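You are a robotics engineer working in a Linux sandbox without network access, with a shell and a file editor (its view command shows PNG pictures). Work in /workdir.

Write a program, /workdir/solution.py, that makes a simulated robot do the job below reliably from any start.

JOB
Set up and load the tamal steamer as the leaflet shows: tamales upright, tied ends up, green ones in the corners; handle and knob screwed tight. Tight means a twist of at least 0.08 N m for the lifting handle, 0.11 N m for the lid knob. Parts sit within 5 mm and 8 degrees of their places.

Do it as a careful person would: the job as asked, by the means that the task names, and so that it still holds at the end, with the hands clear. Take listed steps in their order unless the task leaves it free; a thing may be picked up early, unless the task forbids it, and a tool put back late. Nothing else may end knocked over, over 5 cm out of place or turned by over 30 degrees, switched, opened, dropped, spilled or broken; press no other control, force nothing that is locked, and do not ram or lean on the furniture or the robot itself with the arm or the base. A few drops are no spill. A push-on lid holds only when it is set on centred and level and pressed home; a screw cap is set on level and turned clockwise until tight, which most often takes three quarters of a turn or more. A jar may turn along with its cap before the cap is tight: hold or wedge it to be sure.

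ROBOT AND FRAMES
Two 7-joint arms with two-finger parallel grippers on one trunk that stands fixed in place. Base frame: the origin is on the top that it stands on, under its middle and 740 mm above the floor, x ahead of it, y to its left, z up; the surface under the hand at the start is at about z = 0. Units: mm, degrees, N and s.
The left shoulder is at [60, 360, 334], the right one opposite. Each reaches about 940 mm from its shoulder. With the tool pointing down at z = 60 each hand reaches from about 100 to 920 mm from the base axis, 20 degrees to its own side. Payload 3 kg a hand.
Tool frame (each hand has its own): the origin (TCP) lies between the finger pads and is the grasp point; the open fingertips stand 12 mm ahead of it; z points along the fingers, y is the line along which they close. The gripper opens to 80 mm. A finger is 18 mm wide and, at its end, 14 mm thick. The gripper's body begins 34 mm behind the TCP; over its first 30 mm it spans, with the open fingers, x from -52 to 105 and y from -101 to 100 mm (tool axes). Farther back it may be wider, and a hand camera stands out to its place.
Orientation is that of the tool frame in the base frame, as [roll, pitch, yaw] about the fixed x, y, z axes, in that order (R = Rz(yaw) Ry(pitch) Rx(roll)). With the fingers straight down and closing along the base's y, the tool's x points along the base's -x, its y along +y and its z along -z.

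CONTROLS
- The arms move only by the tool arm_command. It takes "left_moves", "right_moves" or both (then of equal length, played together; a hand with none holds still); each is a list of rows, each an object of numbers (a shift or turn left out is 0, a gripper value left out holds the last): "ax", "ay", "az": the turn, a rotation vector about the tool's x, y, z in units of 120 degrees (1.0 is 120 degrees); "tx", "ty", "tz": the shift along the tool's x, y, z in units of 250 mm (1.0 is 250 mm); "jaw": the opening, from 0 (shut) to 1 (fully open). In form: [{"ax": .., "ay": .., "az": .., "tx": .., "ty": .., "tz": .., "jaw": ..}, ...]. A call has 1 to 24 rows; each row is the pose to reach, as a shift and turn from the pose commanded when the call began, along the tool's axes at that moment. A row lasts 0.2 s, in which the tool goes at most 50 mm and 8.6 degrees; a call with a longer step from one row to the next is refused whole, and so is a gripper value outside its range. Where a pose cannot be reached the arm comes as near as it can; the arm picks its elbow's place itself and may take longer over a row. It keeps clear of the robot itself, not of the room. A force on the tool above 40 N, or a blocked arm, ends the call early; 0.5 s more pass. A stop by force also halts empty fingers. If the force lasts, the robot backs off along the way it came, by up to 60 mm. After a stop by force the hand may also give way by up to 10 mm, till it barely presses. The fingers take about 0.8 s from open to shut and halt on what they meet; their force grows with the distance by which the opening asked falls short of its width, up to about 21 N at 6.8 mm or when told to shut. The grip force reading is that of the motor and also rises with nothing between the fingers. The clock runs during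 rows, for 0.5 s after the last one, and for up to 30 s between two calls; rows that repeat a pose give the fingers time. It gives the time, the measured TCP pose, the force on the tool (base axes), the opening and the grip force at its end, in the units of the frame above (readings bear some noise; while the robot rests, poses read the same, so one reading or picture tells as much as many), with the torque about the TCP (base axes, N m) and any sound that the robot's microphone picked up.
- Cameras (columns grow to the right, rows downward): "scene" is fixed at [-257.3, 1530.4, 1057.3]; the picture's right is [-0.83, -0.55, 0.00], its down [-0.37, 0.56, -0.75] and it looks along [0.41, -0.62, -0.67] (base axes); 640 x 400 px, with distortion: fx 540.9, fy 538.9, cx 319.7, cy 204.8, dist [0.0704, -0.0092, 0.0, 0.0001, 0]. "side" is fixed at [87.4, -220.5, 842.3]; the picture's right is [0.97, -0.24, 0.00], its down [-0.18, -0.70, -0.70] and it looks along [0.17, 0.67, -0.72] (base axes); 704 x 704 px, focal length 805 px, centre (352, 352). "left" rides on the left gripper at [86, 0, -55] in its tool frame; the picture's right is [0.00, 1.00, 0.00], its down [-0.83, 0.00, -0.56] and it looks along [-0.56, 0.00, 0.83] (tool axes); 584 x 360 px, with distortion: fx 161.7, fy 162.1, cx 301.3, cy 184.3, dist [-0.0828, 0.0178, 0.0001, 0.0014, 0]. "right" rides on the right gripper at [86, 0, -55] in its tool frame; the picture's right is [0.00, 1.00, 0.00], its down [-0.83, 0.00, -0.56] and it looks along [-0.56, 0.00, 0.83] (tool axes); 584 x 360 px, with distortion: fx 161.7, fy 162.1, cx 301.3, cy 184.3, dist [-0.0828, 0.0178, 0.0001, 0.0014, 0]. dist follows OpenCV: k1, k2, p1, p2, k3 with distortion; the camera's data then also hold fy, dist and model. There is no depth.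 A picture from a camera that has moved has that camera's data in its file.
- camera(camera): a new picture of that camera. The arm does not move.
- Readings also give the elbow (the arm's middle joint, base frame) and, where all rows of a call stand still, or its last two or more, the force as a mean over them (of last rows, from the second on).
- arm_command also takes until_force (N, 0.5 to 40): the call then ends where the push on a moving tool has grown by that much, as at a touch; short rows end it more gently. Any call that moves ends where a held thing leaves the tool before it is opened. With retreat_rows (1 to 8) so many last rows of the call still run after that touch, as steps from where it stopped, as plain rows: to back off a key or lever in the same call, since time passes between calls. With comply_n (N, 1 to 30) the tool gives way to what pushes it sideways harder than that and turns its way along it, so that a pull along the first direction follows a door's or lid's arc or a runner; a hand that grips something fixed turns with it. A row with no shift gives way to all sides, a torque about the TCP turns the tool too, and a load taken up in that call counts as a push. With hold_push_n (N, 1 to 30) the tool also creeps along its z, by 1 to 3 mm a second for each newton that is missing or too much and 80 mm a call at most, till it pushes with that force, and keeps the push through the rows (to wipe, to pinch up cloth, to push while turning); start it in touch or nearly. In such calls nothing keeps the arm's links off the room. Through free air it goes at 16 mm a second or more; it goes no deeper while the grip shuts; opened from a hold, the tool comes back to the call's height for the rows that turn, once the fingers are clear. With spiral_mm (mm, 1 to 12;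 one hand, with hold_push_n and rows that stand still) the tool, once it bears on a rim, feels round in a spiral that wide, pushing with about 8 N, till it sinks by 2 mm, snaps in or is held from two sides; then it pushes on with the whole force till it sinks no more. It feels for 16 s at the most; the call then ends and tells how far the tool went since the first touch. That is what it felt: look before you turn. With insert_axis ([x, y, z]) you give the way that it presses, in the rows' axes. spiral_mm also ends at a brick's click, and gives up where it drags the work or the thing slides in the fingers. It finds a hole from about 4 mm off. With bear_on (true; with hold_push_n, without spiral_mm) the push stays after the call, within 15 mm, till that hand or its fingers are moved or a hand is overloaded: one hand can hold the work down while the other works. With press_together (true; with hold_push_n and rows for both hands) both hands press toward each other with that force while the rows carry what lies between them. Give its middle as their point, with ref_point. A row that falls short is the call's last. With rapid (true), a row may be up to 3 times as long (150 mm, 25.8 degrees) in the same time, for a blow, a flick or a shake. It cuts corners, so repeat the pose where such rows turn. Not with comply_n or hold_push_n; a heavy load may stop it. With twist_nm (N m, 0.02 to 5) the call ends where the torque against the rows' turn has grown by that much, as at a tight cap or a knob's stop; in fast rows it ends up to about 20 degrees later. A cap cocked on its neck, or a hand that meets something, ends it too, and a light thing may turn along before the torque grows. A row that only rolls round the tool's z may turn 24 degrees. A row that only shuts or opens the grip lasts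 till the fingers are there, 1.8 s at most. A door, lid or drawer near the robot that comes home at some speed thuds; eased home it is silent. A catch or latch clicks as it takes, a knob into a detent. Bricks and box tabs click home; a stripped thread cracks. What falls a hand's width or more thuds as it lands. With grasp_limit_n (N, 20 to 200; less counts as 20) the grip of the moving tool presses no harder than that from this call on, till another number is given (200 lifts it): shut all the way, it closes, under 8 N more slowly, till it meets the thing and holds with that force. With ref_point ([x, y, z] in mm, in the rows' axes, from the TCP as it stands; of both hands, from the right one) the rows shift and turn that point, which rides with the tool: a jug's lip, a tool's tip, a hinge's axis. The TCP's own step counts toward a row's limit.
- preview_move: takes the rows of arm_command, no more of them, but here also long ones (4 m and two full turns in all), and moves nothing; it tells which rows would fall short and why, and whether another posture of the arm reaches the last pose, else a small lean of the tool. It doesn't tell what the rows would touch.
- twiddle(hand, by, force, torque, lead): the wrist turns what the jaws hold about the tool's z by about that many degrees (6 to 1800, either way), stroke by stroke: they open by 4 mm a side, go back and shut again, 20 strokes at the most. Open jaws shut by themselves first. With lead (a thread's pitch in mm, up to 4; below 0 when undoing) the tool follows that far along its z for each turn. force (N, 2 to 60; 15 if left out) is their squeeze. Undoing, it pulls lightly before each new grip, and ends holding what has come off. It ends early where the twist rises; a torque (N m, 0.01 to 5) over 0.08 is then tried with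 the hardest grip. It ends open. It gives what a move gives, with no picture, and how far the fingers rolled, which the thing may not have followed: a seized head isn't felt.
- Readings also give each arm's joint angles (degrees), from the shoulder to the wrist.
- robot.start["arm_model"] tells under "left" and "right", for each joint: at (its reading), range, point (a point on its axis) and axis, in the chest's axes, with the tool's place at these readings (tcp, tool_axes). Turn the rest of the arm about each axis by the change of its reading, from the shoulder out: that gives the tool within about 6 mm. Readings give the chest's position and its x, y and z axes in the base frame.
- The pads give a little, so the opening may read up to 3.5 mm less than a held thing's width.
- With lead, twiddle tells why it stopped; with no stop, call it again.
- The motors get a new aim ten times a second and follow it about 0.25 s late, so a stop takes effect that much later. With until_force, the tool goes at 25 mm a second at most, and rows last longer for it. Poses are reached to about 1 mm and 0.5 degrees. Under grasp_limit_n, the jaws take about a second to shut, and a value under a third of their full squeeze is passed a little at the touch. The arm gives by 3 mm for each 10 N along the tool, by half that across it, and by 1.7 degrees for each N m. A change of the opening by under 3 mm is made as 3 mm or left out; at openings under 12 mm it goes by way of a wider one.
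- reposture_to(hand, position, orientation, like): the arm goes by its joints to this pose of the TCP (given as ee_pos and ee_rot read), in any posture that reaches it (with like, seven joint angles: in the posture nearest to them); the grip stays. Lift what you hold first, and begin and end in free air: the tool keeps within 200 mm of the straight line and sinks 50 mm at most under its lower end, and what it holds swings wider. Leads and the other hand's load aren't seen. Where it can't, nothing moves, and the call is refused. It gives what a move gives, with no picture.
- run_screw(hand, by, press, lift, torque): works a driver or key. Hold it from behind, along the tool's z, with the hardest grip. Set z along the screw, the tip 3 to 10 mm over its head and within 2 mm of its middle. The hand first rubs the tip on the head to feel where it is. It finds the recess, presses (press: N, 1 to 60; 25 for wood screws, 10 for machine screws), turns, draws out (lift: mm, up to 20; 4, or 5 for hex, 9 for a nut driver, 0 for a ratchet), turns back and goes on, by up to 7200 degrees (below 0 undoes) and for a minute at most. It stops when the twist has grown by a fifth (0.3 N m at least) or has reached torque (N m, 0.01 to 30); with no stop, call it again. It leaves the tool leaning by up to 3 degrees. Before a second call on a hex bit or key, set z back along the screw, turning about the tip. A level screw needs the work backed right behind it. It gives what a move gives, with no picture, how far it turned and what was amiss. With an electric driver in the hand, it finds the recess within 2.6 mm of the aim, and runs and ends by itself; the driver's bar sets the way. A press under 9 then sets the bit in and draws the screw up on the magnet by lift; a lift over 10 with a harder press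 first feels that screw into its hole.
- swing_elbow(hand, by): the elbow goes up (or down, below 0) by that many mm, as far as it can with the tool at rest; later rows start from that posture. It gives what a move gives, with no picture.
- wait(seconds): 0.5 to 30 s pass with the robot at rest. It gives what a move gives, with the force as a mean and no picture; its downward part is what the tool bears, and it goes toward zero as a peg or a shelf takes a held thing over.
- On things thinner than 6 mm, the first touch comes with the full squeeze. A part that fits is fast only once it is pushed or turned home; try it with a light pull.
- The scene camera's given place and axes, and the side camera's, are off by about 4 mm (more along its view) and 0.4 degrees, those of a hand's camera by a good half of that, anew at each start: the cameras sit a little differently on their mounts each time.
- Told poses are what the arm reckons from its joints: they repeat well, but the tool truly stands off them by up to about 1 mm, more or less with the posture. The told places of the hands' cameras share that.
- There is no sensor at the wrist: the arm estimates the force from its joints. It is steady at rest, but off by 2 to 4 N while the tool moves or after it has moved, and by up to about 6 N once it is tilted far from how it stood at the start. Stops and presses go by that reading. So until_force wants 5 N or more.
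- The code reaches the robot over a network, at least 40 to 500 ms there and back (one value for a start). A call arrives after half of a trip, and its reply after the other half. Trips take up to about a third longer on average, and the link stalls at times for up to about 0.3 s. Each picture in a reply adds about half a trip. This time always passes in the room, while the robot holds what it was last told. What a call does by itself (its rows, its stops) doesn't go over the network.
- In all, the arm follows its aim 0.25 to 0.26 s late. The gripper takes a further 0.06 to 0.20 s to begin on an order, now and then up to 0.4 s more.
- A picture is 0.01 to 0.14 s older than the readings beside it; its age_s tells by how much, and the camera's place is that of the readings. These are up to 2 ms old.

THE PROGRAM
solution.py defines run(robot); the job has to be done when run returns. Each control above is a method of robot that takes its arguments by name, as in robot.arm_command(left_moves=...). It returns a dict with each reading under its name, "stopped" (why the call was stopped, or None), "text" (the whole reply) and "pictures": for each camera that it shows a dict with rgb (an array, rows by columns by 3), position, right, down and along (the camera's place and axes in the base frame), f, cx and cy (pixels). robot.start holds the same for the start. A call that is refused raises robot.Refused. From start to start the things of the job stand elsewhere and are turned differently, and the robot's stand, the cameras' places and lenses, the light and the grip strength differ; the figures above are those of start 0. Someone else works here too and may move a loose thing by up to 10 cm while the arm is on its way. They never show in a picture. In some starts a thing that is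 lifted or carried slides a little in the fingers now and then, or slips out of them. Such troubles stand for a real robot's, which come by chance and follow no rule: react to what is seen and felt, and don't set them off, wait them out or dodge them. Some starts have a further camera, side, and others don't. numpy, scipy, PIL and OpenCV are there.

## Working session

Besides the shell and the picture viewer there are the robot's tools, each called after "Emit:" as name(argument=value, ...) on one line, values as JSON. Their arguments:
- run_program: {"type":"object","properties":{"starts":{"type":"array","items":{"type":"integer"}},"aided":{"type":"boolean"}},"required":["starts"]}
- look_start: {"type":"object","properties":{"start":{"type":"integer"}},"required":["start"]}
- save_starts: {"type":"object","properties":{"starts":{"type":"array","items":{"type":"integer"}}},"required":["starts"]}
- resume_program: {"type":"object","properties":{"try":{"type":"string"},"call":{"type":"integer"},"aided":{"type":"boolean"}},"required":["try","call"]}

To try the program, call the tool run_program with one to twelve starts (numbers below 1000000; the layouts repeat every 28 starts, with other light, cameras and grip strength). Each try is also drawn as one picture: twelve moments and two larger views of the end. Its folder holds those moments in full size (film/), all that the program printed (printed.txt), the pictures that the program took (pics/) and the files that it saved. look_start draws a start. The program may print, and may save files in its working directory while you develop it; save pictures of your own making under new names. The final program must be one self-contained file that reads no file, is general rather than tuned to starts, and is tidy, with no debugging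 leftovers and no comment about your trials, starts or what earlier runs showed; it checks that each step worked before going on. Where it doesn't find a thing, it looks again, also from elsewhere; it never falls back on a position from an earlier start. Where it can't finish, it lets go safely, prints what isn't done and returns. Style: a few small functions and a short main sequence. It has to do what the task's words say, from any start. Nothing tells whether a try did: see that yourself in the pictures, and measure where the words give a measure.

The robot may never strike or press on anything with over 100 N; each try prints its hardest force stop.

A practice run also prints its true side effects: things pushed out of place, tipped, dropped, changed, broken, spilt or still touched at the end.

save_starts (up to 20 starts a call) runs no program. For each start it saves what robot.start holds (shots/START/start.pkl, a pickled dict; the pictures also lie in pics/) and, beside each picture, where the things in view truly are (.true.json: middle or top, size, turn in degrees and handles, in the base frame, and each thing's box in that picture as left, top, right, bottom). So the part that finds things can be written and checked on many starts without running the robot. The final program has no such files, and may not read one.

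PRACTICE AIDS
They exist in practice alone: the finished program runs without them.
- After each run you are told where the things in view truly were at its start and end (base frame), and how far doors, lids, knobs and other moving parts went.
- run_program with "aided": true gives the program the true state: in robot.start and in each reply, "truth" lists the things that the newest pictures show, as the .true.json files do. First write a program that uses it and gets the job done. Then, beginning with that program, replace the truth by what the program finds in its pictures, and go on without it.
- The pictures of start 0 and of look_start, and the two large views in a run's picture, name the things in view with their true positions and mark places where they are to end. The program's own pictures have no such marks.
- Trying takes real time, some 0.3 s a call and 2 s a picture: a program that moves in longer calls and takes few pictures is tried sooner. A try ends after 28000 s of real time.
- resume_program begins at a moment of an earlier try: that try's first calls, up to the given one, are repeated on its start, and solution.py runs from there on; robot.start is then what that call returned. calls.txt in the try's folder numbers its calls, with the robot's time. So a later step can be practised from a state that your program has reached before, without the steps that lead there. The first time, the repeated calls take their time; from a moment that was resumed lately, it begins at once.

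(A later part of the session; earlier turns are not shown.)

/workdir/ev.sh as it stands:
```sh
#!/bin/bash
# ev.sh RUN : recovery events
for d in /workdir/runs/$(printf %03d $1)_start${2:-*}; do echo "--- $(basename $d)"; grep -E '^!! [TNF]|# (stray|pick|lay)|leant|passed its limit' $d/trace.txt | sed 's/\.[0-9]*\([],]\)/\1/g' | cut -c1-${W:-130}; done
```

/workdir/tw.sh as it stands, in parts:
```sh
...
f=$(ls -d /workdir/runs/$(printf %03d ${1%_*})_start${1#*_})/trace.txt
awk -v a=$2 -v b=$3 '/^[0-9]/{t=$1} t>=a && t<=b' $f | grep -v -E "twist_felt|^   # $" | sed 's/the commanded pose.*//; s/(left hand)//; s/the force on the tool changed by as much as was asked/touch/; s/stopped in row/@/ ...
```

Emit:
run_program(starts=[136,137,138,139,140,141,142,143,144,145,146,147])

```text
start 136: the program ran to its end; ended at 1330 s after 663 calls; force stops 0; side effects: none; picture: runs/075_start136/film.png
truly, at the start (base frame, mm): tamal steamer pot middle [318.0, 560.0, 49.0], turned -93.0 degrees; steaming rack middle [273.0, 947.0, 25.0], turned -83.0 degrees; silver divider middle [340.0, 734.0, 33.0], turned 0.0 degrees; red divider middle [340.0, 802.0, 33.0], turned 0.0 degrees; silver divider middle [340.0, 700.0, 33.0], turned 0.0 degrees; red divider middle [340.0, 768.0, 33.0], turned 0.0 degrees; banana-leaf tamal middle [398.0, 341.0, 28.0], turned -105.0 degrees; banana-leaf tamal middle [384.0, 277.0, 28.0], turned -100.0 degrees; banana-leaf tamal middle [369.0, 206.0, 28.0], turned -103.0 degrees; banana-leaf tamal middle [355.0, 142.0, 28.0], turned -98.0 degrees; corn-husk tamal middle [268.0, 375.0, 28.0], turned -99.0 degrees; corn-husk tamal middle [252.0, 303.0, 28.0], turned -104.0 degrees; corn-husk tamal middle [237.0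, 237.0, 28.0], turned -101.0 degrees; corn-husk tamal middle [221.0, 164.0, 28.0], turned -106.0 degrees; domed steamer lid middle [483.0, 932.0, 34.0], turned -90.0 degrees; lifting handle middle [195.0, 780.0, 39.0], turned -90.0 degrees
truly, at the end (base frame, mm): tamal steamer pot middle [318.0, 560.0, 49.0], turned -93.0 degrees; steaming rack middle [318.0, 561.0, 29.0], turned -141.0 degrees; silver divider middle [295.0, 562.0, 51.0], turned 87.0 degrees; red divider middle [320.0, 584.0, 51.0], turned -3.0 degrees; silver divider middle [342.0, 560.0, 51.0], turned 87.0 degrees; red divider middle [317.0, 538.0, 51.0], turned -3.0 degrees; banana-leaf tamal middle [361.0, 513.0, 73.0], turned -93.0 degrees; banana-leaf tamal middle [270.0, 519.0, 73.0], turned -93.0 degrees; banana-leaf tamal middle [367.0, 603.0, 73.0], turned -93.0 degrees; banana-leaf tamal middle [274.0, 610.0, 73.0], turned -93.0 degrees; corn-husk tamal middle [367.0, 558.0, 73.0], turned -93.0 degrees; corn-husk tamal middle [315.0, 513.0, 73.0], turned -3.0 degrees; corn-husk tamal middle [322.0, 609.0, 73.0], turned -4.0 degrees; corn-husk tamal middle [270.0, 564.0, 73.0], turned -94.0 degrees; domed steamer lid middle [319.0, 562.0, 124.0], turned -100.0 degrees; lifting handle middle [318.0, 561.0, 81.0], turned -111.0 degrees
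The steamer is set up and loaded.

start 137: the program ran to its end; ended at 1100 s after 646 calls; force stops 0; side effects: none; picture: runs/075_start137/film.png
truly, at the start (base frame, mm): tamal steamer pot middle [299.0, 566.0, 49.0], turned -94.0 degrees; steaming rack middle [246.0, 970.0, 25.0], turned -81.0 degrees; silver divider middle [340.0, 734.0, 33.0], turned 0.0 degrees; red divider middle [340.0, 802.0, 33.0], turned 0.0 degrees; silver divider middle [340.0, 700.0, 33.0], turned 0.0 degrees; red divider middle [340.0, 768.0, 33.0], turned 0.0 degrees; banana-leaf tamal middle [360.0, 344.0, 28.0], turned -103.0 degrees; banana-leaf tamal middle [350.0, 280.0, 28.0], turned -98.0 degrees; banana-leaf tamal middle [337.0, 208.0, 28.0], turned -101.0 degrees; banana-leaf tamal middle [326.0, 143.0, 28.0], turned -96.0 degrees; corn-husk tamal middle [228.0, 372.0, 28.0], turned -97.0 degrees; corn-husk tamal middle [216.0, 299.0, 28.0], turned -102.0 degrees; corn-husk tamal middle [205.0, 232.0, 28.0], turned -99.0 degrees; corn-husk tamal middle [192.0, 159.0, 28.0], turned -104.0 degrees; domed steamer lid middle [513.0, 956.0, 34.0], turned -76.0 degrees; lifting handle middle [195.0, 780.0, 39.0], turned -90.0 degrees
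truly, at the end (base frame, mm): tamal steamer pot middle [300.0, 564.0, 49.0], turned -95.0 degrees; steaming rack middle [300.0, 563.0, 29.0], turned -126.0 degrees; silver divider middle [277.0, 565.0, 51.0], turned 85.0 degrees; red divider middle [302.0, 587.0, 51.0], turned -4.0 degrees; silver divider middle [324.0, 562.0, 51.0], turned 85.0 degrees; red divider middle [299.0, 539.0, 51.0], turned -4.0 degrees; banana-leaf tamal middle [340.0, 515.0, 73.0], turned -94.0 degrees; banana-leaf tamal middle [250.0, 522.0, 73.0], turned -94.0 degrees; banana-leaf tamal middle [346.0, 605.0, 73.0], turned -94.0 degrees; banana-leaf tamal middle [257.0, 612.0, 73.0], turned -94.0 degrees; corn-husk tamal middle [347.0, 560.0, 73.0], turned -94.0 degrees; corn-husk tamal middle [295.0, 514.0, 73.0], turned -4.0 degrees; corn-husk tamal middle [302.0, 610.0, 73.0], turned -5.0 degrees; domed steamer lid middle [301.0, 563.0, 124.0], turned -105.0 degrees; lifting handle middle [300.0, 563.0, 81.0], turned -95.0 degrees; lid knob middle [301.0, 563.0, 162.0], turned -109.0 degrees
The steamer is set up and loaded.

start 138: the program ran to its end; ended at 1402 s after 796 calls; force stops 0; side effects: none; picture: runs/075_start138/film.png
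truly, at the start (base frame, mm): tamal steamer pot middle [304.0, 563.0, 49.0], turned -95.0 degrees; steaming rack middle [240.0, 952.0, 25.0], turned -77.0 degrees; silver divider middle [340.0, 734.0, 33.0], turned 0.0 degrees; red divider middle [340.0, 802.0, 33.0], turned 0.0 degrees; silver divider middle [340.0, 700.0, 33.0], turned 0.0 degrees; red divider middle [340.0, 768.0, 33.0], turned 0.0 degrees; banana-leaf tamal middle [381.0, 369.0, 28.0], turned -89.0 degrees; banana-leaf tamal middle [386.0, 303.0, 28.0], turned -84.0 degrees; banana-leaf tamal middle [391.0, 231.0, 28.0], turned -87.0 degrees; banana-leaf tamal middle [395.0, 165.0, 28.0], turned -82.0 degrees; corn-husk tamal middle [246.0, 364.0, 28.0], turned -83.0 degrees; corn-husk tamal middle [251.0, 290.0, 28.0], turned -88.0 degrees; corn-husk tamal middle [256.0, 223.0, 28.0], turned -85.0 degrees; corn-husk tamal middle [261.0, 149.0, 28.0], turned -90.0 degrees; domed steamer lid middle [476.0, 952.0, 34.0], turned -84.0 degrees; lifting handle middle [195.0, 780.0, 39.0], turned -90.0 degrees
truly, at the end (base frame, mm): tamal steamer pot middle [304.0, 561.0, 49.0], turned -95.0 degrees; steaming rack middle [304.0, 560.0, 29.0], turned -109.0 degrees; silver divider middle [282.0, 562.0, 51.0], turned 85.0 degrees; red divider middle [307.0, 584.0, 51.0], turned -5.0 degrees; silver divider middle [328.0, 558.0, 51.0], turned 85.0 degrees; red divider middle [302.0, 537.0, 51.0], turned -6.0 degrees; banana-leaf tamal middle [343.0, 511.0, 73.0], turned -96.0 degrees; banana-leaf tamal middle [252.0, 519.0, 73.0], turned -95.0 degrees; banana-leaf tamal middle [352.0, 600.0, 73.0], turned -96.0 degrees; banana-leaf tamal middle [262.0, 608.0, 73.0], turned -95.0 degrees;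 corn-husk tamal middle [352.0, 554.0, 73.0], turned -96.0 degrees; corn-husk tamal middle [299.0, 511.0, 73.0], turned -5.0 degrees; corn-husk tamal middle [308.0, 607.0, 73.0], turned -5.0 degrees; corn-husk tamal middle [254.0, 564.0, 73.0], turned -95.0 degrees; domed steamer lid middle [304.0, 560.0, 124.0], turned -95.0 degrees; lifting handle middle [304.0, 560.0, 81.0], turned -85.0 degrees
Trouble with a silver divider: it slipped out of the fingers.
Trouble with a green tamal: the grip missed.
Trouble with a green tamal: it slipped out of the fingers.
Trouble with a corn tamal: it slipped out of the fingers.
Trouble with a corn tamal: it slipped out of the fingers.
The steamer is set up and loaded.

start 139: the program ran to its end; ended at 1746 s after 897 calls; force stops 0; side effects: ts leaf2 broken; picture: runs/075_start139/film.png
truly, at the start (base frame, mm): tamal steamer pot middle [335.0, 550.0, 49.0], turned -91.0 degrees; steaming rack middle [281.0, 959.0, 25.0], turned -113.0 degrees; silver divider middle [340.0, 734.0, 33.0], turned 0.0 degrees; red divider middle [340.0, 802.0, 33.0], turned 0.0 degrees; silver divider middle [340.0, 700.0, 33.0], turned 0.0 degrees; red divider middle [340.0, 768.0, 33.0], turned 0.0 degrees; banana-leaf tamal middle [353.0, 377.0, 28.0], turned -97.0 degrees; banana-leaf tamal middle [348.0, 312.0, 28.0], turned -92.0 degrees; banana-leaf tamal middle [343.0, 239.0, 28.0], turned -95.0 degrees; banana-leaf tamal middle [338.0, 174.0, 28.0], turned -90.0 degrees; corn-husk tamal middle [219.0, 392.0, 28.0], turned -91.0 degrees; corn-husk tamal middle [213.0, 318.0, 28.0], turned -96.0 degrees; corn-husk tamal middle [208.0, 251.0, 28.0], turned -93.0 degrees; corn-husk tamal middle [202.0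, 177.0, 28.0], turned -98.0 degrees; domed steamer lid middle [534.0, 882.0, 34.0], turned -89.0 degrees; lifting handle middle [195.0, 780.0, 39.0], turned -90.0 degrees
truly, at the end (base frame, mm): tamal steamer pot middle [337.0, 549.0, 49.0], turned -91.0 degrees; steaming rack middle [338.0, 549.0, 29.0], turned -153.0 degrees; silver divider middle [314.0, 549.0, 51.0], turned 89.0 degrees; red divider middle [338.0, 573.0, 51.0], turned -1.0 degrees; silver divider middle [361.0, 549.0, 51.0], turned 89.0 degrees; red divider middle [338.0, 526.0, 51.0], turned -1.0 degrees; banana-leaf tamal middle [382.0, 500.0, 73.0], turned -91.0 degrees; banana-leaf tamal middle [291.0, 504.0, 73.0], turned -91.0 degrees; banana-leaf tamal middle [386.0, 590.0, 73.0], turned -1.0 degrees; banana-leaf tamal middle [293.0, 595.0, 73.0], turned -91.0 degrees; corn-husk tamal middle [385.0, 548.0, 73.0], turned -91.0 degrees; corn-husk tamal middle [338.0, 500.0, 73.0], turned -1.0 degrees; corn-husk tamal middle [339.0, 596.0, 73.0], turned -1.0 degrees; corn-husk tamal middle [289.0, 550.0, 73.0], turned -91.0 degrees; domed steamer lid middle [339.0, 550.0, 124.0], turned -81.0 degrees; lifting handle middle [338.0, 549.0, 81.0], turned -98.0 degrees
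Trouble with a green tamal: it slipped out of the fingers.
Trouble with a green tamal: the tamal does not hang in the fingers as it should.
Trouble with the knob: it does not go into its place.
The steamer is set up and loaded.

start 140: the program ran to its end; ended at 1078 s after 659 calls; force stops 0; side effects: none; picture: runs/075_start140/film.png
truly, at the start (base frame, mm): tamal steamer pot middle [358.0, 552.0, 49.0], turned -101.0 degrees; steaming rack middle [178.0, 944.0, 25.0], turned -110.0 degrees; silver divider middle [340.0, 734.0, 33.0], turned 0.0 degrees; red divider middle [340.0, 802.0, 33.0], turned 0.0 degrees; silver divider middle [340.0, 700.0, 33.0], turned 0.0 degrees; red divider middle [340.0, 768.0, 33.0], turned 0.0 degrees; banana-leaf tamal middle [378.0, 365.0, 28.0], turned -93.0 degrees; banana-leaf tamal middle [379.0, 300.0, 28.0], turned -88.0 degrees; banana-leaf tamal middle [379.0, 227.0, 28.0], turned -91.0 degrees; banana-leaf tamal middle [380.0, 161.0, 28.0], turned -86.0 degrees; corn-husk tamal middle [243.0, 369.0, 28.0], turned -87.0 degrees; corn-husk tamal middle [244.0, 295.0, 28.0], turned -92.0 degrees; corn-husk tamal middle [244.0, 228.0, 28.0], turned -89.0 degrees; corn-husk tamal middle [245.0, 153.0, 28.0], turned -94.0 degrees; domed steamer lid middle [490.0, 951.0, 34.0], turned -107.0 degrees; lifting handle middle [195.0, 780.0, 39.0], turned -90.0 degrees
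truly, at the end (base frame, mm): tamal steamer pot middle [358.0, 551.0, 49.0], turned -101.0 degrees; steaming rack middle [358.0, 550.0, 29.0], turned -149.0 degrees; silver divider middle [334.0, 555.0, 51.0], turned 79.0 degrees; red divider middle [362.0, 574.0, 51.0], turned -11.0 degrees; silver divider middle [381.0, 546.0, 51.0], turned 79.0 degrees; red divider middle [353.0, 528.0, 51.0], turned -11.0 degrees; banana-leaf tamal middle [393.0, 498.0, 73.0], turned -101.0 degrees; banana-leaf tamal middle [304.0, 512.0, 73.0], turned -101.0 degrees; banana-leaf tamal middle [410.0, 586.0, 73.0], turned -101.0 degrees; banana-leaf tamal middle [322.0, 605.0, 73.0], turned -101.0 degrees; corn-husk tamal middle [403.0, 541.0, 73.0], turned -100.0 degrees; corn-husk tamal middle [349.0, 502.0, 73.0], turned -11.0 degrees; corn-husk tamal middle [366.0, 595.0, 73.0], turned -11.0 degrees; domed steamer lid middle [358.0, 550.0, 124.0], turned -119.0 degrees; lifting handle middle [358.0, 550.0, 81.0], turned -98.0 degrees; lid knob middle [358.0, 550.0, 162.0], turned -49.0 degrees
The steamer is set up and loaded.

start 141: the program ran to its end; ended at 1128 s after 646 calls; force stops 0; side effects: none; picture: runs/075_start141/film.png
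truly, at the start (base frame, mm): tamal steamer pot middle [337.0, 556.0, 49.0], turned -89.0 degrees; steaming rack middle [153.0, 919.0, 25.0], turned -79.0 degrees; silver divider middle [340.0, 734.0, 33.0], turned 0.0 degrees; red divider middle [340.0, 802.0, 33.0], turned 0.0 degrees; silver divider middle [340.0, 700.0, 33.0], turned 0.0 degrees; red divider middle [340.0, 768.0, 33.0], turned 0.0 degrees; banana-leaf tamal middle [401.0, 360.0, 28.0], turned -100.0 degrees; banana-leaf tamal middle [394.0, 294.0, 28.0], turned -95.0 degrees; banana-leaf tamal middle [385.0, 222.0, 28.0], turned -98.0 degrees; banana-leaf tamal middle [377.0, 157.0, 28.0], turned -93.0 degrees; corn-husk tamal middle [268.0, 381.0, 28.0], turned -94.0 degrees; corn-husk tamal middle [259.0, 307.0, 28.0], turned -99.0 degrees; corn-husk tamal middle [251.0, 240.0, 28.0], turned -96.0 degrees; corn-husk tamal middle [242.0, 166.0, 28.0], turned -101.0 degrees; domed steamer lid middle [514.0, 949.0, 34.0], turned -86.0 degrees; lifting handle middle [195.0, 780.0, 39.0], turned -90.0 degrees
truly, at the end (base frame, mm): tamal steamer pot middle [337.0, 556.0, 49.0], turned -89.0 degrees; steaming rack middle [336.0, 557.0, 29.0], turned -122.0 degrees; silver divider middle [314.0, 556.0, 51.0], turned 91.0 degrees; red divider middle [337.0, 581.0, 51.0], turned 1.0 degrees; silver divider middle [361.0, 557.0, 51.0], turned 91.0 degrees; red divider middle [337.0, 533.0, 51.0], turned 1.0 degrees; banana-leaf tamal middle [383.0, 511.0, 73.0], turned -90.0 degrees; banana-leaf tamal middle [292.0, 509.0, 73.0], turned -89.0 degrees; banana-leaf tamal middle [382.0, 601.0, 73.0], turned -90.0 degrees; banana-leaf tamal middle [292.0, 601.0, 73.0], turned -89.0 degrees;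 corn-husk tamal middle [385.0, 557.0, 73.0], turned -89.0 degrees; corn-husk tamal middle [336.0, 509.0, 73.0], turned 1.0 degrees; corn-husk tamal middle [335.0, 604.0, 73.0], turned 1.0 degrees; corn-husk tamal middle [289.0, 556.0, 73.0], turned -90.0 degrees; domed steamer lid middle [338.0, 557.0, 124.0], turned -110.0 degrees; lifting handle middle [336.0, 557.0, 81.0], turned -100.0 degrees
The steamer is set up and loaded.

start 142: the program ran to its end; ended at 1577 s after 911 calls; force stops 0; side effects: none; picture: runs/075_start142/film.png
truly, at the start (base frame, mm): tamal steamer pot middle [303.0, 570.0, 49.0], turned -94.0 degrees; steaming rack middle [140.0, 923.0, 25.0], turned -125.0 degrees; silver divider middle [340.0, 734.0, 33.0], turned 0.0 degrees; red divider middle [340.0, 802.0, 33.0], turned 0.0 degrees; silver divider middle [340.0, 700.0, 33.0], turned 0.0 degrees; red divider middle [340.0, 768.0, 33.0], turned 0.0 degrees; banana-leaf tamal middle [368.0, 403.0, 28.0], turned -90.0 degrees; banana-leaf tamal middle [372.0, 337.0, 28.0], turned -85.0 degrees; banana-leaf tamal middle [375.0, 265.0, 28.0], turned -88.0 degrees; banana-leaf tamal middle [378.0, 199.0, 28.0], turned -83.0 degrees; corn-husk tamal middle [233.0, 401.0, 28.0], turned -84.0 degrees; corn-husk tamal middle [237.0, 327.0, 28.0], turned -89.0 degrees; corn-husk tamal middle [240.0, 260.0, 28.0], turned -86.0 degrees; corn-husk tamal middle [244.0, 186.0, 28.0], turned -91.0 degrees; domed steamer lid middle [530.0, 941.0, 34.0], turned -71.0 degrees; lifting handle middle [195.0, 780.0, 39.0], turned -90.0 degrees
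truly, at the end (base frame, mm): tamal steamer pot middle [303.0, 574.0, 49.0], turned -94.0 degrees; steaming rack middle [303.0, 576.0, 29.0], turned -140.0 degrees; silver divider middle [280.0, 576.0, 51.0], turned 86.0 degrees; red divider middle [305.0, 598.0, 51.0], turned -3.0 degrees; silver divider middle [327.0, 574.0, 51.0], turned 86.0 degrees; red divider middle [302.0, 552.0, 51.0], turned -4.0 degrees; banana-leaf tamal middle [346.0, 526.0, 73.0], turned -94.0 degrees; corn-husk tamal middle [351.0, 573.0, 73.0], turned -94.0 degrees; corn-husk tamal middle [300.0, 527.0, 73.0], turned -4.0 degrees; corn-husk tamal middle [305.0, 623.0, 73.0], turned -3.0 degrees; corn-husk tamal middle [255.0, 579.0, 73.0], turned -93.0 degrees; domed steamer lid middle [304.0, 576.0, 124.0], turned -92.0 degrees; lifting handle middle [303.0, 576.0, 81.0], turned -66.0 degrees; lid knob middle [304.0, 576.0, 162.0], turned -105.0 degrees; leaflet middle [625.0, 508.0, 133.0], turned -93.0 degrees; tamal board middle [312.0, 297.0, 7.0], turned -87.0 degrees
Trouble with a silver divider: it does not go into its place.
Trouble with a silver divider: it does not go into its place.
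The steamer is set up and loaded.

start 143: the program ran to its end; ended at 1944 s after 1034 calls; force stops 0; side effects: none; picture: runs/075_start143/film.png
truly, at the start (base frame, mm): tamal steamer pot middle [356.0, 555.0, 49.0], turned -88.0 degrees; steaming rack middle [220.0, 939.0, 25.0], turned -105.0 degrees; silver divider middle [340.0, 734.0, 33.0], turned 0.0 degrees; red divider middle [340.0, 802.0, 33.0], turned 0.0 degrees; silver divider middle [340.0, 700.0, 33.0], turned 0.0 degrees; red divider middle [340.0, 768.0, 33.0], turned 0.0 degrees; banana-leaf tamal middle [409.0, 369.0, 28.0], turned -95.0 degrees; banana-leaf tamal middle [407.0, 304.0, 28.0], turned -90.0 degrees; banana-leaf tamal middle [405.0, 231.0, 28.0], turned -93.0 degrees; banana-leaf tamal middle [403.0, 165.0, 28.0], turned -88.0 degrees; corn-husk tamal middle [274.0, 378.0, 28.0], turned -89.0 degrees; corn-husk tamal middle [272.0, 304.0, 28.0], turned -94.0 degrees; corn-husk tamal middle [270.0, 237.0, 28.0], turned -91.0 degrees; corn-husk tamal middle [268.0, 163.0, 28.0], turned -96.0 degrees; domed steamer lid middle [449.0, 933.0, 34.0], turned -95.0 degrees; lifting handle middle [195.0, 780.0, 39.0], turned -90.0 degrees
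truly, at the end (base frame, mm): tamal steamer pot middle [356.0, 555.0, 49.0], turned -88.0 degrees; steaming rack middle [357.0, 554.0, 29.0], turned -148.0 degrees; silver divider middle [333.0, 553.0, 51.0], turned 92.0 degrees; red divider middle [355.0, 577.0, 51.0], turned 2.0 degrees; silver divider middle [380.0, 555.0, 51.0], turned 92.0 degrees; red divider middle [357.0, 531.0, 51.0], turned 3.0 degrees; banana-leaf tamal middle [403.0, 510.0, 73.0], turned -87.0 degrees; banana-leaf tamal middle [312.0, 506.0, 73.0], turned -88.0 degrees; banana-leaf tamal middle [398.0, 602.0, 73.0], turned -87.0 degrees; banana-leaf tamal middle [309.0, 596.0, 73.0], turned -88.0 degrees; corn-husk tamal middle [360.0, 505.0, 73.0], turned 2.0 degrees; corn-husk tamal middle [469.0, 490.0, 14.0], turned -66.0 degrees; corn-husk tamal middle [356.0, 602.0, 73.0], turned 2.0 degrees; corn-husk tamal middle [306.0, 552.0, 73.0], turned -87.0 degrees; domed steamer lid middle [450.0, 937.0, 34.0], turned -95.0 degrees; lifting handle middle [357.0, 554.0, 81.0], turned -101.0 degrees
Trouble with a red divider: it slipped out of the fingers.
Trouble with what fell: it slipped out of the fingers.
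Trouble with what fell: it slipped out of the fingers.
Trouble with a red divider: the grip missed.
Trouble with a red divider: it slipped out of the fingers.
Trouble with a green tamal: it slipped out of the fingers.
Trouble with a green tamal: it does not go into its place.
Trouble with a corn tamal: it slipped out of the fingers.
Trouble with a corn tamal: it was lost from sight.
Trouble with a corn tamal: it slipped out of the fingers.
Trouble with a corn tamal: the hand has no room at the tamal.
Trouble with a corn tamal: it slipped out of the fingers.
Trouble with a corn tamal: the hand has no room at the tamal.
Trouble with a corn tamal: the hand has no room at the tamal.
Trouble with a corn tamal: it was lost from sight.
Trouble with a corn tamal: it was lost from sight.
Trouble with a corn tamal: the hand has no room at the tamal.
Trouble with a corn tamal: the hand has no room at the tamal.
Not done: a corn tamal, the lid, the knob, tightening the knob

start 144: the program ran to its end; ended at 1169 s after 692 calls; force stops 1, the hardest at 40 N; side effects: none; picture: runs/075_start144/film.png
truly, at the start (base frame, mm): tamal steamer pot middle [298.0, 534.0, 49.0], turned -88.0 degrees; steaming rack middle [258.0, 926.0, 25.0], turned -94.0 degrees; silver divider middle [340.0, 734.0, 33.0], turned 0.0 degrees; red divider middle [340.0, 802.0, 33.0], turned 0.0 degrees; silver divider middle [340.0, 700.0, 33.0], turned 0.0 degrees; red divider middle [340.0, 768.0, 33.0], turned 0.0 degrees; banana-leaf tamal middle [401.0, 339.0, 28.0], turned -104.0 degrees; banana-leaf tamal middle [389.0, 274.0, 28.0], turned -99.0 degrees; banana-leaf tamal middle [375.0, 203.0, 28.0], turned -102.0 degrees; banana-leaf tamal middle [362.0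, 139.0, 28.0], turned -97.0 degrees; corn-husk tamal middle [270.0, 370.0, 28.0], turned -98.0 degrees; corn-husk tamal middle [255.0, 297.0, 28.0], turned -103.0 degrees; corn-husk tamal middle [243.0, 230.0, 28.0], turned -100.0 degrees; corn-husk tamal middle [228.0, 158.0, 28.0], turned -105.0 degrees; domed steamer lid middle [490.0, 932.0, 34.0], turned -100.0 degrees; lifting handle middle [195.0, 780.0, 39.0], turned -90.0 degrees
truly, at the end (base frame, mm): tamal steamer pot middle [299.0, 533.0, 49.0], turned -88.0 degrees; steaming rack middle [300.0, 533.0, 29.0], turned -142.0 degrees; silver divider middle [276.0, 532.0, 51.0], turned 91.0 degrees; red divider middle [299.0, 556.0, 51.0], turned -1.0 degrees; silver divider middle [323.0, 532.0, 51.0], turned 91.0 degrees; red divider middle [300.0, 508.0, 51.0], turned 0.0 degrees; banana-leaf tamal middle [345.0, 486.0, 73.0], turned -93.0 degrees; banana-leaf tamal middle [254.0, 488.0, 73.0], turned -90.0 degrees; banana-leaf tamal middle [346.0, 578.0, 73.0], turned -97.0 degrees; banana-leaf tamal middle [256.0, 580.0, 73.0], turned -90.0 degrees; corn-husk tamal middle [349.0, 533.0, 73.0], turned -92.0 degrees; corn-husk tamal middle [298.0, 485.0, 73.0], turned -1.0 degrees; corn-husk tamal middle [300.0, 582.0, 73.0], turned -3.0 degrees; corn-husk tamal middle [251.0, 534.0, 73.0], turned -90.0 degrees; domed steamer lid middle [298.0, 533.0, 124.0], turned -100.0 degrees; lifting handle middle [300.0, 533.0, 81.0], turned -99.0 degrees
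The steamer is set up and loaded.

start 145: the program ran to its end; ended at 1044 s after 558 calls; force stops 1, the hardest at 40 N; side effects: none; picture: runs/075_start145/film.png
truly, at the start (base frame, mm): tamal steamer pot middle [340.0, 562.0, 49.0], turned -87.0 degrees; steaming rack middle [239.0, 919.0, 25.0], turned -101.0 degrees; silver divider middle [340.0, 734.0, 33.0], turned 0.0 degrees; red divider middle [340.0, 802.0, 33.0], turned 0.0 degrees; silver divider middle [340.0, 700.0, 33.0], turned 0.0 degrees; red divider middle [340.0, 768.0, 33.0], turned 0.0 degrees; banana-leaf tamal middle [393.0, 348.0, 28.0], turned -108.0 degrees; banana-leaf tamal middle [377.0, 284.0, 28.0], turned -103.0 degrees; banana-leaf tamal middle [358.0, 214.0, 28.0], turned -106.0 degrees; banana-leaf tamal middle [341.0, 150.0, 28.0], turned -101.0 degrees; corn-husk tamal middle [264.0, 387.0, 28.0], turned -102.0 degrees; corn-husk tamal middle [245.0, 315.0, 28.0], turned -107.0 degrees; corn-husk tamal middle [228.0, 250.0, 28.0], turned -104.0 degrees; corn-husk tamal middle [209.0, 178.0, 28.0], turned -109.0 degrees; domed steamer lid middle [466.0, 969.0, 34.0], turned -110.0 degrees; lifting handle middle [195.0, 780.0, 39.0], turned -90.0 degrees
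truly, at the end (base frame, mm): tamal steamer pot middle [342.0, 564.0, 49.0], turned -87.0 degrees; steaming rack middle [342.0, 563.0, 29.0], turned -142.0 degrees; silver divider middle [318.0, 562.0, 51.0], turned 94.0 degrees; red divider middle [591.0, 66.0, 2.0], turned -175.0 degrees; silver divider middle [365.0, 565.0, 51.0], turned 94.0 degrees; red divider middle [585.0, 120.0, 2.0], turned -175.0 degrees; banana-leaf tamal middle [393.0, 348.0, 28.0], turned -108.0 degrees; banana-leaf tamal middle [377.0, 284.0, 28.0], turned -103.0 degrees; banana-leaf tamal middle [358.0, 214.0, 28.0], turned -106.0 degrees; banana-leaf tamal middle [341.0, 150.0, 28.0], turned -101.0 degrees; corn-husk tamal middle [264.0, 387.0, 28.0], turned -102.0 degrees; corn-husk tamal middle [245.0, 315.0, 28.0], turned -107.0 degrees; corn-husk tamal middle [228.0, 250.0, 28.0], turned -104.0 degrees; corn-husk tamal middle [209.0, 178.0, 28.0], turned -109.0 degrees; domed steamer lid middle [466.0, 969.0, 34.0], turned -110.0 degrees; lifting handle middle [342.0, 563.0, 81.0], turned -97.0 degrees
Trouble with a silver divider: it does not go into its place.
Trouble with a red divider: it slipped out of the fingers.
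Trouble with a red divider: the grip missed.
Trouble with a red divider: the grip missed.
Trouble with a red divider: the grip missed.
Trouble with a red divider: the grip missed.
Trouble with a red divider: the grip missed.
Not done: a red divider, a red divider, a green tamal, a green tamal, a green tamal, a green tamal, a corn tamal, a corn tamal, a corn tamal, a corn tamal, the lid, the knob, tightening the knob

start 146: the program ran to its end; ended at 1063 s after 654 calls; force stops 1, the hardest at 40 N; side effects: none; picture: runs/075_start146/film.png
truly, at the start (base frame, mm): tamal steamer pot middle [354.0, 587.0, 49.0], turned -90.0 degrees; steaming rack middle [268.0, 967.0, 25.0], turned -70.0 degrees; silver divider middle [340.0, 734.0, 33.0], turned 0.0 degrees; red divider middle [340.0, 802.0, 33.0], turned 0.0 degrees; silver divider middle [340.0, 700.0, 33.0], turned 0.0 degrees; red divider middle [340.0, 768.0, 33.0], turned 0.0 degrees; banana-leaf tamal middle [411.0, 335.0, 28.0], turned -115.0 degrees; banana-leaf tamal middle [386.0, 274.0, 28.0], turned -110.0 degrees; banana-leaf tamal middle [358.0, 207.0, 28.0], turned -113.0 degrees; banana-leaf tamal middle [334.0, 146.0, 28.0], turned -108.0 degrees; corn-husk tamal middle [287.0, 391.0, 28.0], turned -109.0 degrees; corn-husk tamal middle [259.0, 322.0, 28.0], turned -114.0 degrees; corn-husk tamal middle [234.0, 260.0, 28.0], turned -111.0 degrees; corn-husk tamal middle [206.0, 191.0, 28.0], turned -116.0 degrees; domed steamer lid middle [490.0, 953.0, 34.0], turned -97.0 degrees; lifting handle middle [195.0, 780.0, 39.0], turned -90.0 degrees
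truly, at the end (base frame, mm): tamal steamer pot middle [354.0, 587.0, 49.0], turned -90.0 degrees; steaming rack middle [354.0, 587.0, 29.0], turned -113.0 degrees; silver divider middle [330.0, 587.0, 51.0], turned 90.0 degrees; red divider middle [354.0, 611.0, 51.0], turned 0.0 degrees; silver divider middle [377.0, 587.0, 51.0], turned -90.0 degrees; red divider middle [354.0, 564.0, 51.0], turned 0.0 degrees; banana-leaf tamal middle [399.0, 542.0, 73.0], turned -91.0 degrees; banana-leaf tamal middle [308.0, 541.0, 73.0], turned -90.0 degrees; corn-husk tamal middle [400.0, 587.0, 73.0], turned -90.0 degrees; corn-husk tamal middle [352.0, 538.0, 73.0], turned 0.0 degrees; corn-husk tamal middle [352.0, 633.0, 73.0], turned -1.0 degrees; corn-husk tamal middle [306.0, 586.0, 73.0], turned -90.0 degrees; domed steamer lid middle [354.0, 586.0, 124.0], turned -122.0 degrees; lifting handle middle [354.0, 587.0, 81.0], turned -97.0 degrees; lid knob middle [354.0, 586.0, 162.0], turned -43.0 degrees; leaflet middle [640.0, 542.0, 133.0], turned -90.0 degrees
The steamer is set up and loaded.

start 147: the program ran to its end; ended at 1278 s after 673 calls; force stops 0; side effects: none; picture: runs/075_start147/film.png
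truly, at the start (base frame, mm): tamal steamer pot middle [299.0, 551.0, 49.0], turned -89.0 degrees; steaming rack middle [199.0, 957.0, 25.0], turned -116.0 degrees; silver divider middle [340.0, 734.0, 33.0], turned 0.0 degrees; red divider middle [340.0, 802.0, 33.0], turned 0.0 degrees; silver divider middle [340.0, 700.0, 33.0], turned 0.0 degrees; red divider middle [340.0, 768.0, 33.0], turned 0.0 degrees; banana-leaf tamal middle [353.0, 377.0, 28.0], turned -91.0 degrees; banana-leaf tamal middle [356.0, 312.0, 28.0], turned -86.0 degrees; banana-leaf tamal middle [358.0, 239.0, 28.0], turned -89.0 degrees; banana-leaf tamal middle [361.0, 174.0, 28.0], turned -84.0 degrees; corn-husk tamal middle [218.0, 377.0, 28.0], turned -85.0 degrees; corn-husk tamal middle [221.0, 303.0, 28.0], turned -90.0 degrees; corn-husk tamal middle [223.0, 236.0, 28.0], turned -87.0 degrees; corn-husk tamal middle [226.0, 162.0, 28.0], turned -92.0 degrees; domed steamer lid middle [523.0, 943.0, 34.0], turned -71.0 degrees; lifting handle middle [195.0, 780.0, 39.0], turned -90.0 degrees
truly, at the end (base frame, mm): tamal steamer pot middle [300.0, 551.0, 49.0], turned -89.0 degrees; steaming rack middle [299.0, 550.0, 29.0], turned 6.0 degrees; silver divider middle [277.0, 550.0, 51.0], turned 91.0 degrees; red divider middle [299.0, 574.0, 51.0], turned 1.0 degrees; silver divider middle [324.0, 551.0, 51.0], turned 91.0 degrees; red divider middle [300.0, 527.0, 51.0], turned 1.0 degrees; banana-leaf tamal middle [344.0, 504.0, 73.0], turned -90.0 degrees; banana-leaf tamal middle [253.0, 504.0, 73.0], turned -89.0 degrees; banana-leaf tamal middle [344.0, 595.0, 73.0], turned -89.0 degrees; banana-leaf tamal middle [254.0, 594.0, 73.0], turned -89.0 degrees; corn-husk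 tamal middle [300.0, 502.0, 73.0], turned 1.0 degrees; corn-husk tamal middle [610.0, 111.0, 14.0], turned 63.0 degrees; corn-husk tamal middle [298.0, 599.0, 73.0], turned 0.0 degrees; corn-husk tamal middle [251.0, 550.0, 73.0], turned -89.0 degrees; domed steamer lid middle [523.0, 943.0, 34.0], turned -71.0 degrees; lifting handle middle [299.0, 550.0, 81.0], turned 69.0 degrees
Trouble with a corn tamal: it slipped out of the fingers.
Trouble with a corn tamal: it slipped out of the fingers.
Trouble with a corn tamal: it is nowhere to be seen.
Trouble with a corn tamal: it is nowhere to be seen.
Trouble with a corn tamal: it is nowhere to be seen.
Trouble with a corn tamal: it is nowhere to be seen.
Trouble with a corn tamal: it is nowhere to be seen.
Trouble with a corn tamal: it is nowhere to be seen.
Not done: a corn tamal, the lid, the knob, tightening the knob
```

```bash
cd /workdir && ./ev.sh 75 145 && grep -n "^!!\|^==" runs/075_start145/trace.txt | head -40
```

```text
--- 075_start145
!! Trouble with a silver divider: it does not go into its place.
!! Trouble with a red divider: it slipped out of the fingers.
   # stray [352, 788, 43, 0, 0, 236] 0.93 8
   # pick [352, 797, 57] [-1, 0, -18] 25
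   # lay [579, 29, 33] [-181, 0, -30]
   # stray [586, 97, 1, -5, 0, 1071] 1.1 8
612 r jaws<hand_over n1 627,93,16.1 y174 l-0 F -0,-0,-1.0 T 0.1 w 54.2 0.1 q 44,57,-8,78,9,45,-140 stopped in row 1 (right hand): 
!! Trouble with a red divider: the grip missed.
   # stray [586, 98, 2, -5, 0, 350] 1.12 8
   # stray [592, 37, 0, -2, 0, 720] 1.05 8
!! Trouble with a red divider: the grip missed.
   # stray [592, 40, -0, -2, -0, 359] 1.11 8
!! Trouble with a red divider: the grip missed.
   # stray [593, 55, 0, -1, 0, 360] 1.27 8
!! Trouble with a red divider: the grip missed.
   # stray [591, 64, 0, 3, 0, 719] 1.22 8
!! Trouble with a red divider: the grip missed.
!! Not done: a red divider, a red divider, a green tamal, a green tamal, a green tamal, a green tamal, a corn tamal, a corn tamal,
4:== finding the pot {}
40:== the rack {}
63:== the lifting handle {}
98:== tightening the handle {}
145:== centring the rack {}
161:== a silver divider {'silver': True, 'side': -1}
257:!! Trouble with a silver divider: it does not go into its place.
291:== a silver divider {'silver': True, 'side': 1}
312:== a red divider {'silver': False, 'side': -1}
323:!! Trouble with a red divider: it slipped out of the fingers.
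424:!! Trouble with a red divider: the grip missed.
490:!! Trouble with a red divider: the grip missed.
537:!! Trouble with a red divider: the grip missed.
584:!! Trouble with a red divider: the grip missed.
633:!! Trouble with a red divider: the grip missed.
641:!! Not done: a red divider, a red divider, a green tamal, a green tamal, a green tamal, a green tamal, a corn tamal, a corn tamal, a corn tamal, a corn tamal, the lid, the knob, tightening the knob
```

```bash
cd /workdir && grep -n -B14 -A3 "^!! Trouble with a corn tamal: it slipped" runs/075_start147/trace.txt | sed 's/the commanded pose.*//; s/ q [-0-9,]*//' | cut -c1-150
```

```text
556-811 l travel<close_in n1 544.2,98.2,140.4 y-0 l30 F -0.8,-0.8,-1.1 T -0.19 w 79.9 0.1
557-   look 77
558-   # close [524.06, 97.88, 49.0, -90.0, -90.0, 0.0]
559-813 l survey<take_upright_tamal n2 544.3,27.7,140.0 y0 l30 F 1.6,-0.7,-3.1 T -0.08 w 79.9 0.0
560-   look 78
561-   # survey [524.74, 97.93, 48.13, -90.0, -90.0, 0.0]
562-   # way (np.float64(-90.0), 30) 0
563-818 l travel<pinch n12 524.5,98.2,140.1 y-90 l30 F 1.6,-1.7,-1.7 T 0.07 w 38.2 0.0
564-818 l travel<pinch n1 524.8,97.9,116.2 y-90 l30 F 0.3,0.5,-1.0 T -0.12 w 38.2 0.1
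565-820 l lower<reach_round n5 524.9,98.0,91.2 y-90 l30 F 1.4,-0.7,-0.6 T -0.01 w 38.2 0.1
566-822 l jaws<pinch n1 524.8,98.0,91.3 y-90 l30 F 1.4,-0.8,-0.5 T -0.01 w 22.0 18.7
567-   # pinch 12.6 22.0 18.7
568-823 l load_tamal n4 524.8,97.9,149.8 y-90 l30 F 2.8,0.3,-3.8 T 0.03 w 22.0 18.8
569-825 l load_tamal n8 425.5,297.7,149.8 y-90 l30 F 1.4,-0.2,-1.0 T 0.07 w 13.0 0.1 stopped in row 6 (left hand): the held thing left the tool; 
570:!! Trouble with a corn tamal: it slipped out of the fingers.
571-   # 
572-826 l jaws<release n1 425.9,297.4,149.6 y-90 l30 F 1.3,0.5,-1.1 T 0.12 w 23.0 0.1
573-828 l recover n3 425.3,297.0,235.4 y-90 l30 F 2.1,1.4,-0.8 T 0.0 w 23.0 0.1
--
636-   # close [525.2, 98.26, 49.0, -90.0, -90.0, 0.0]
637-916 l travel<close_in n2 545.2,98.8,140.5 y-0 l30 F -0.2,0.7,-1.1 T -0.08 w 79.9 0.0
638-   look 89
639-   # close [525.33, 98.07, 49.0, -90.0, -90.0, 0.0]
640-918 l survey<take_upright_tamal n2 544.7,27.5,139.1 y0 l30 F 0.5,1.1,-1.2 T -0.08 w 79.9 0.0
641-   look 90
642-   # survey [525.98, 98.28, 48.54, -90.0, -90.0, 0.0]
643-   # way (np.float64(-90.0), 30) 0
644-922 l travel<pinch n12 526.8,97.8,140.0 y-90 l30 F 1.4,-1.5,-0.3 T -0.04 w 38.2 0.0
645-923 l travel<pinch n1 526.5,97.8,117.3 y-90 l30 F 0.8,-1.0,-0.5 T 0.2 w 38.2 0.0
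646-925 l lower<reach_round n5 525.8,98.6,92.1 y-90 l30 F 1.3,-0.4,-1.5 T -0.04 w 38.2 0.0
647-926 l jaws<pinch n1 525.5,98.7,91.8 y-90 l30 F 1.3,-0.2,-1.9 T -0.03 w 22.0 18.7
648-   # pinch 12.6 22.0 18.7
649-928 l load_tamal n4 525.6,97.6,150.2 y-90 l30 F 1.6,-0.2,-2.3 T -0.09 w 13.0 0.0 stopped in row 4 (left hand): the held thing left the tool; 
650:!! Trouble with a corn tamal: it slipped out of the fingers.
651-   # 
652-929 l jaws<release n1 525.5,97.8,149.5 y-90 l30 F 1.7,0.3,-1.9 T -0.02 w 23.0 0.1
653-930 l recover n3 525.5,97.9,234.9 y-90 l30 F 0.9,0.1,-0.8 T -0.05 w 23.0 0.1
```

```bash
cd /workdir && sed -n 654,680p runs/075_start147/trace.txt | sed 's/the commanded pose.*//; s/ q [-0-9,]*//' | cut -c1-120; python3 lg.py 75_147 91 92 93 95
```

```text
936 l travel<look_down n24 307.8,585.5,211.3 y83 l34 F 1.4,-0.1,0.2 T -0.2 w 79.9 0.1
937 l travel<look_down n1 299.6,606.1,209.2 y90 l34 F 0.1,-0.2,-0.9 T -0.04 w 79.9 0.1
938 l travel<look_down n1 299.1,605.8,175.9 y90 l34 F 0.7,-0.3,1.5 T 0.12 w 79.9 0.0
   look 91
   # pot [299.44, 550.34, 0.0, 0.67]
   # tuft 0.0
940 l straighten_elbow<look_down n3 299.4,606.0,270.2 y90 l34 F 0.6,0.6,-1.5 T -0.16 w 79.9 0.1
945 l travel<look_down n12 520.3,259.3,265.7 y0 l34 F -1.0,2.1,-1.2 T 0.16 w 79.9 0.0
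   look 92
949 l travel<close_in n8 299.1,378.4,139.3 y-0 l30 F 2.0,-0.2,-1.5 T -0.15 w 79.9 0.1
   look 93
   # close [217.39, 376.83, 24.0, 4.94, 0.0, 0.0]
951 l survey<take_upright_tamal n2 300.5,308.2,139.7 y-0 l30 F 0.1,0.6,-1.7 T -0.21 w 79.9 0.1
   look 94
   # survey [218.53, 376.93, 27.25, 4.96, 2.56, 0.0]
   # way None 0
   # make room [-3.16, -12.63, 0.0, -38.0] 0 0.0
954 l travel<swing n1 300.3,308.3,149.5 y-0 l30 F 0.5,-0.2,-3.0 T -0.34 w 79.9 0.1
956 l travel<swing n10 301.3,426.3,150.2 y-69 l38 F 1.0,-0.4,-1.0 T -0.04 w 79.9 0.3
958 l travel<swing n2 301.5,426.7,79.9 y-69 l38 F 1.4,0.5,-0.1 T -0.04 w 79.9 0.1
960 l lower<swing n8 301.8,426.5,39.3 y-68 l38 F 0.6,0.7,1.0 T 0.15 w 79.9 0.0
963 l swing<make_room n10 292.3,377.8,39.3 y-69 l38 F 1.0,-0.1,-0.4 T -0.03 w 79.9 0.0
964 l swing<make_room n1 292.8,382.9,39.5 y-69 l38 F 0.4,-1.3,0.1 T 0.1 w 79.9 0.1
965 l swing<make_room n3 292.1,383.6,149.1 y-69 l38 F 1.2,-0.1,-1.2 T -0.08 w 79.9 0.1
968 l travel<close_in n10 300.5,377.4,139.8 y0 l30 F -0.1,0.2,-0.6 T 0.13 w 79.9 0.0
   look 95
   # close [210.27, 366.74, 24.0, -39.12, 0.0, 0.0]
```

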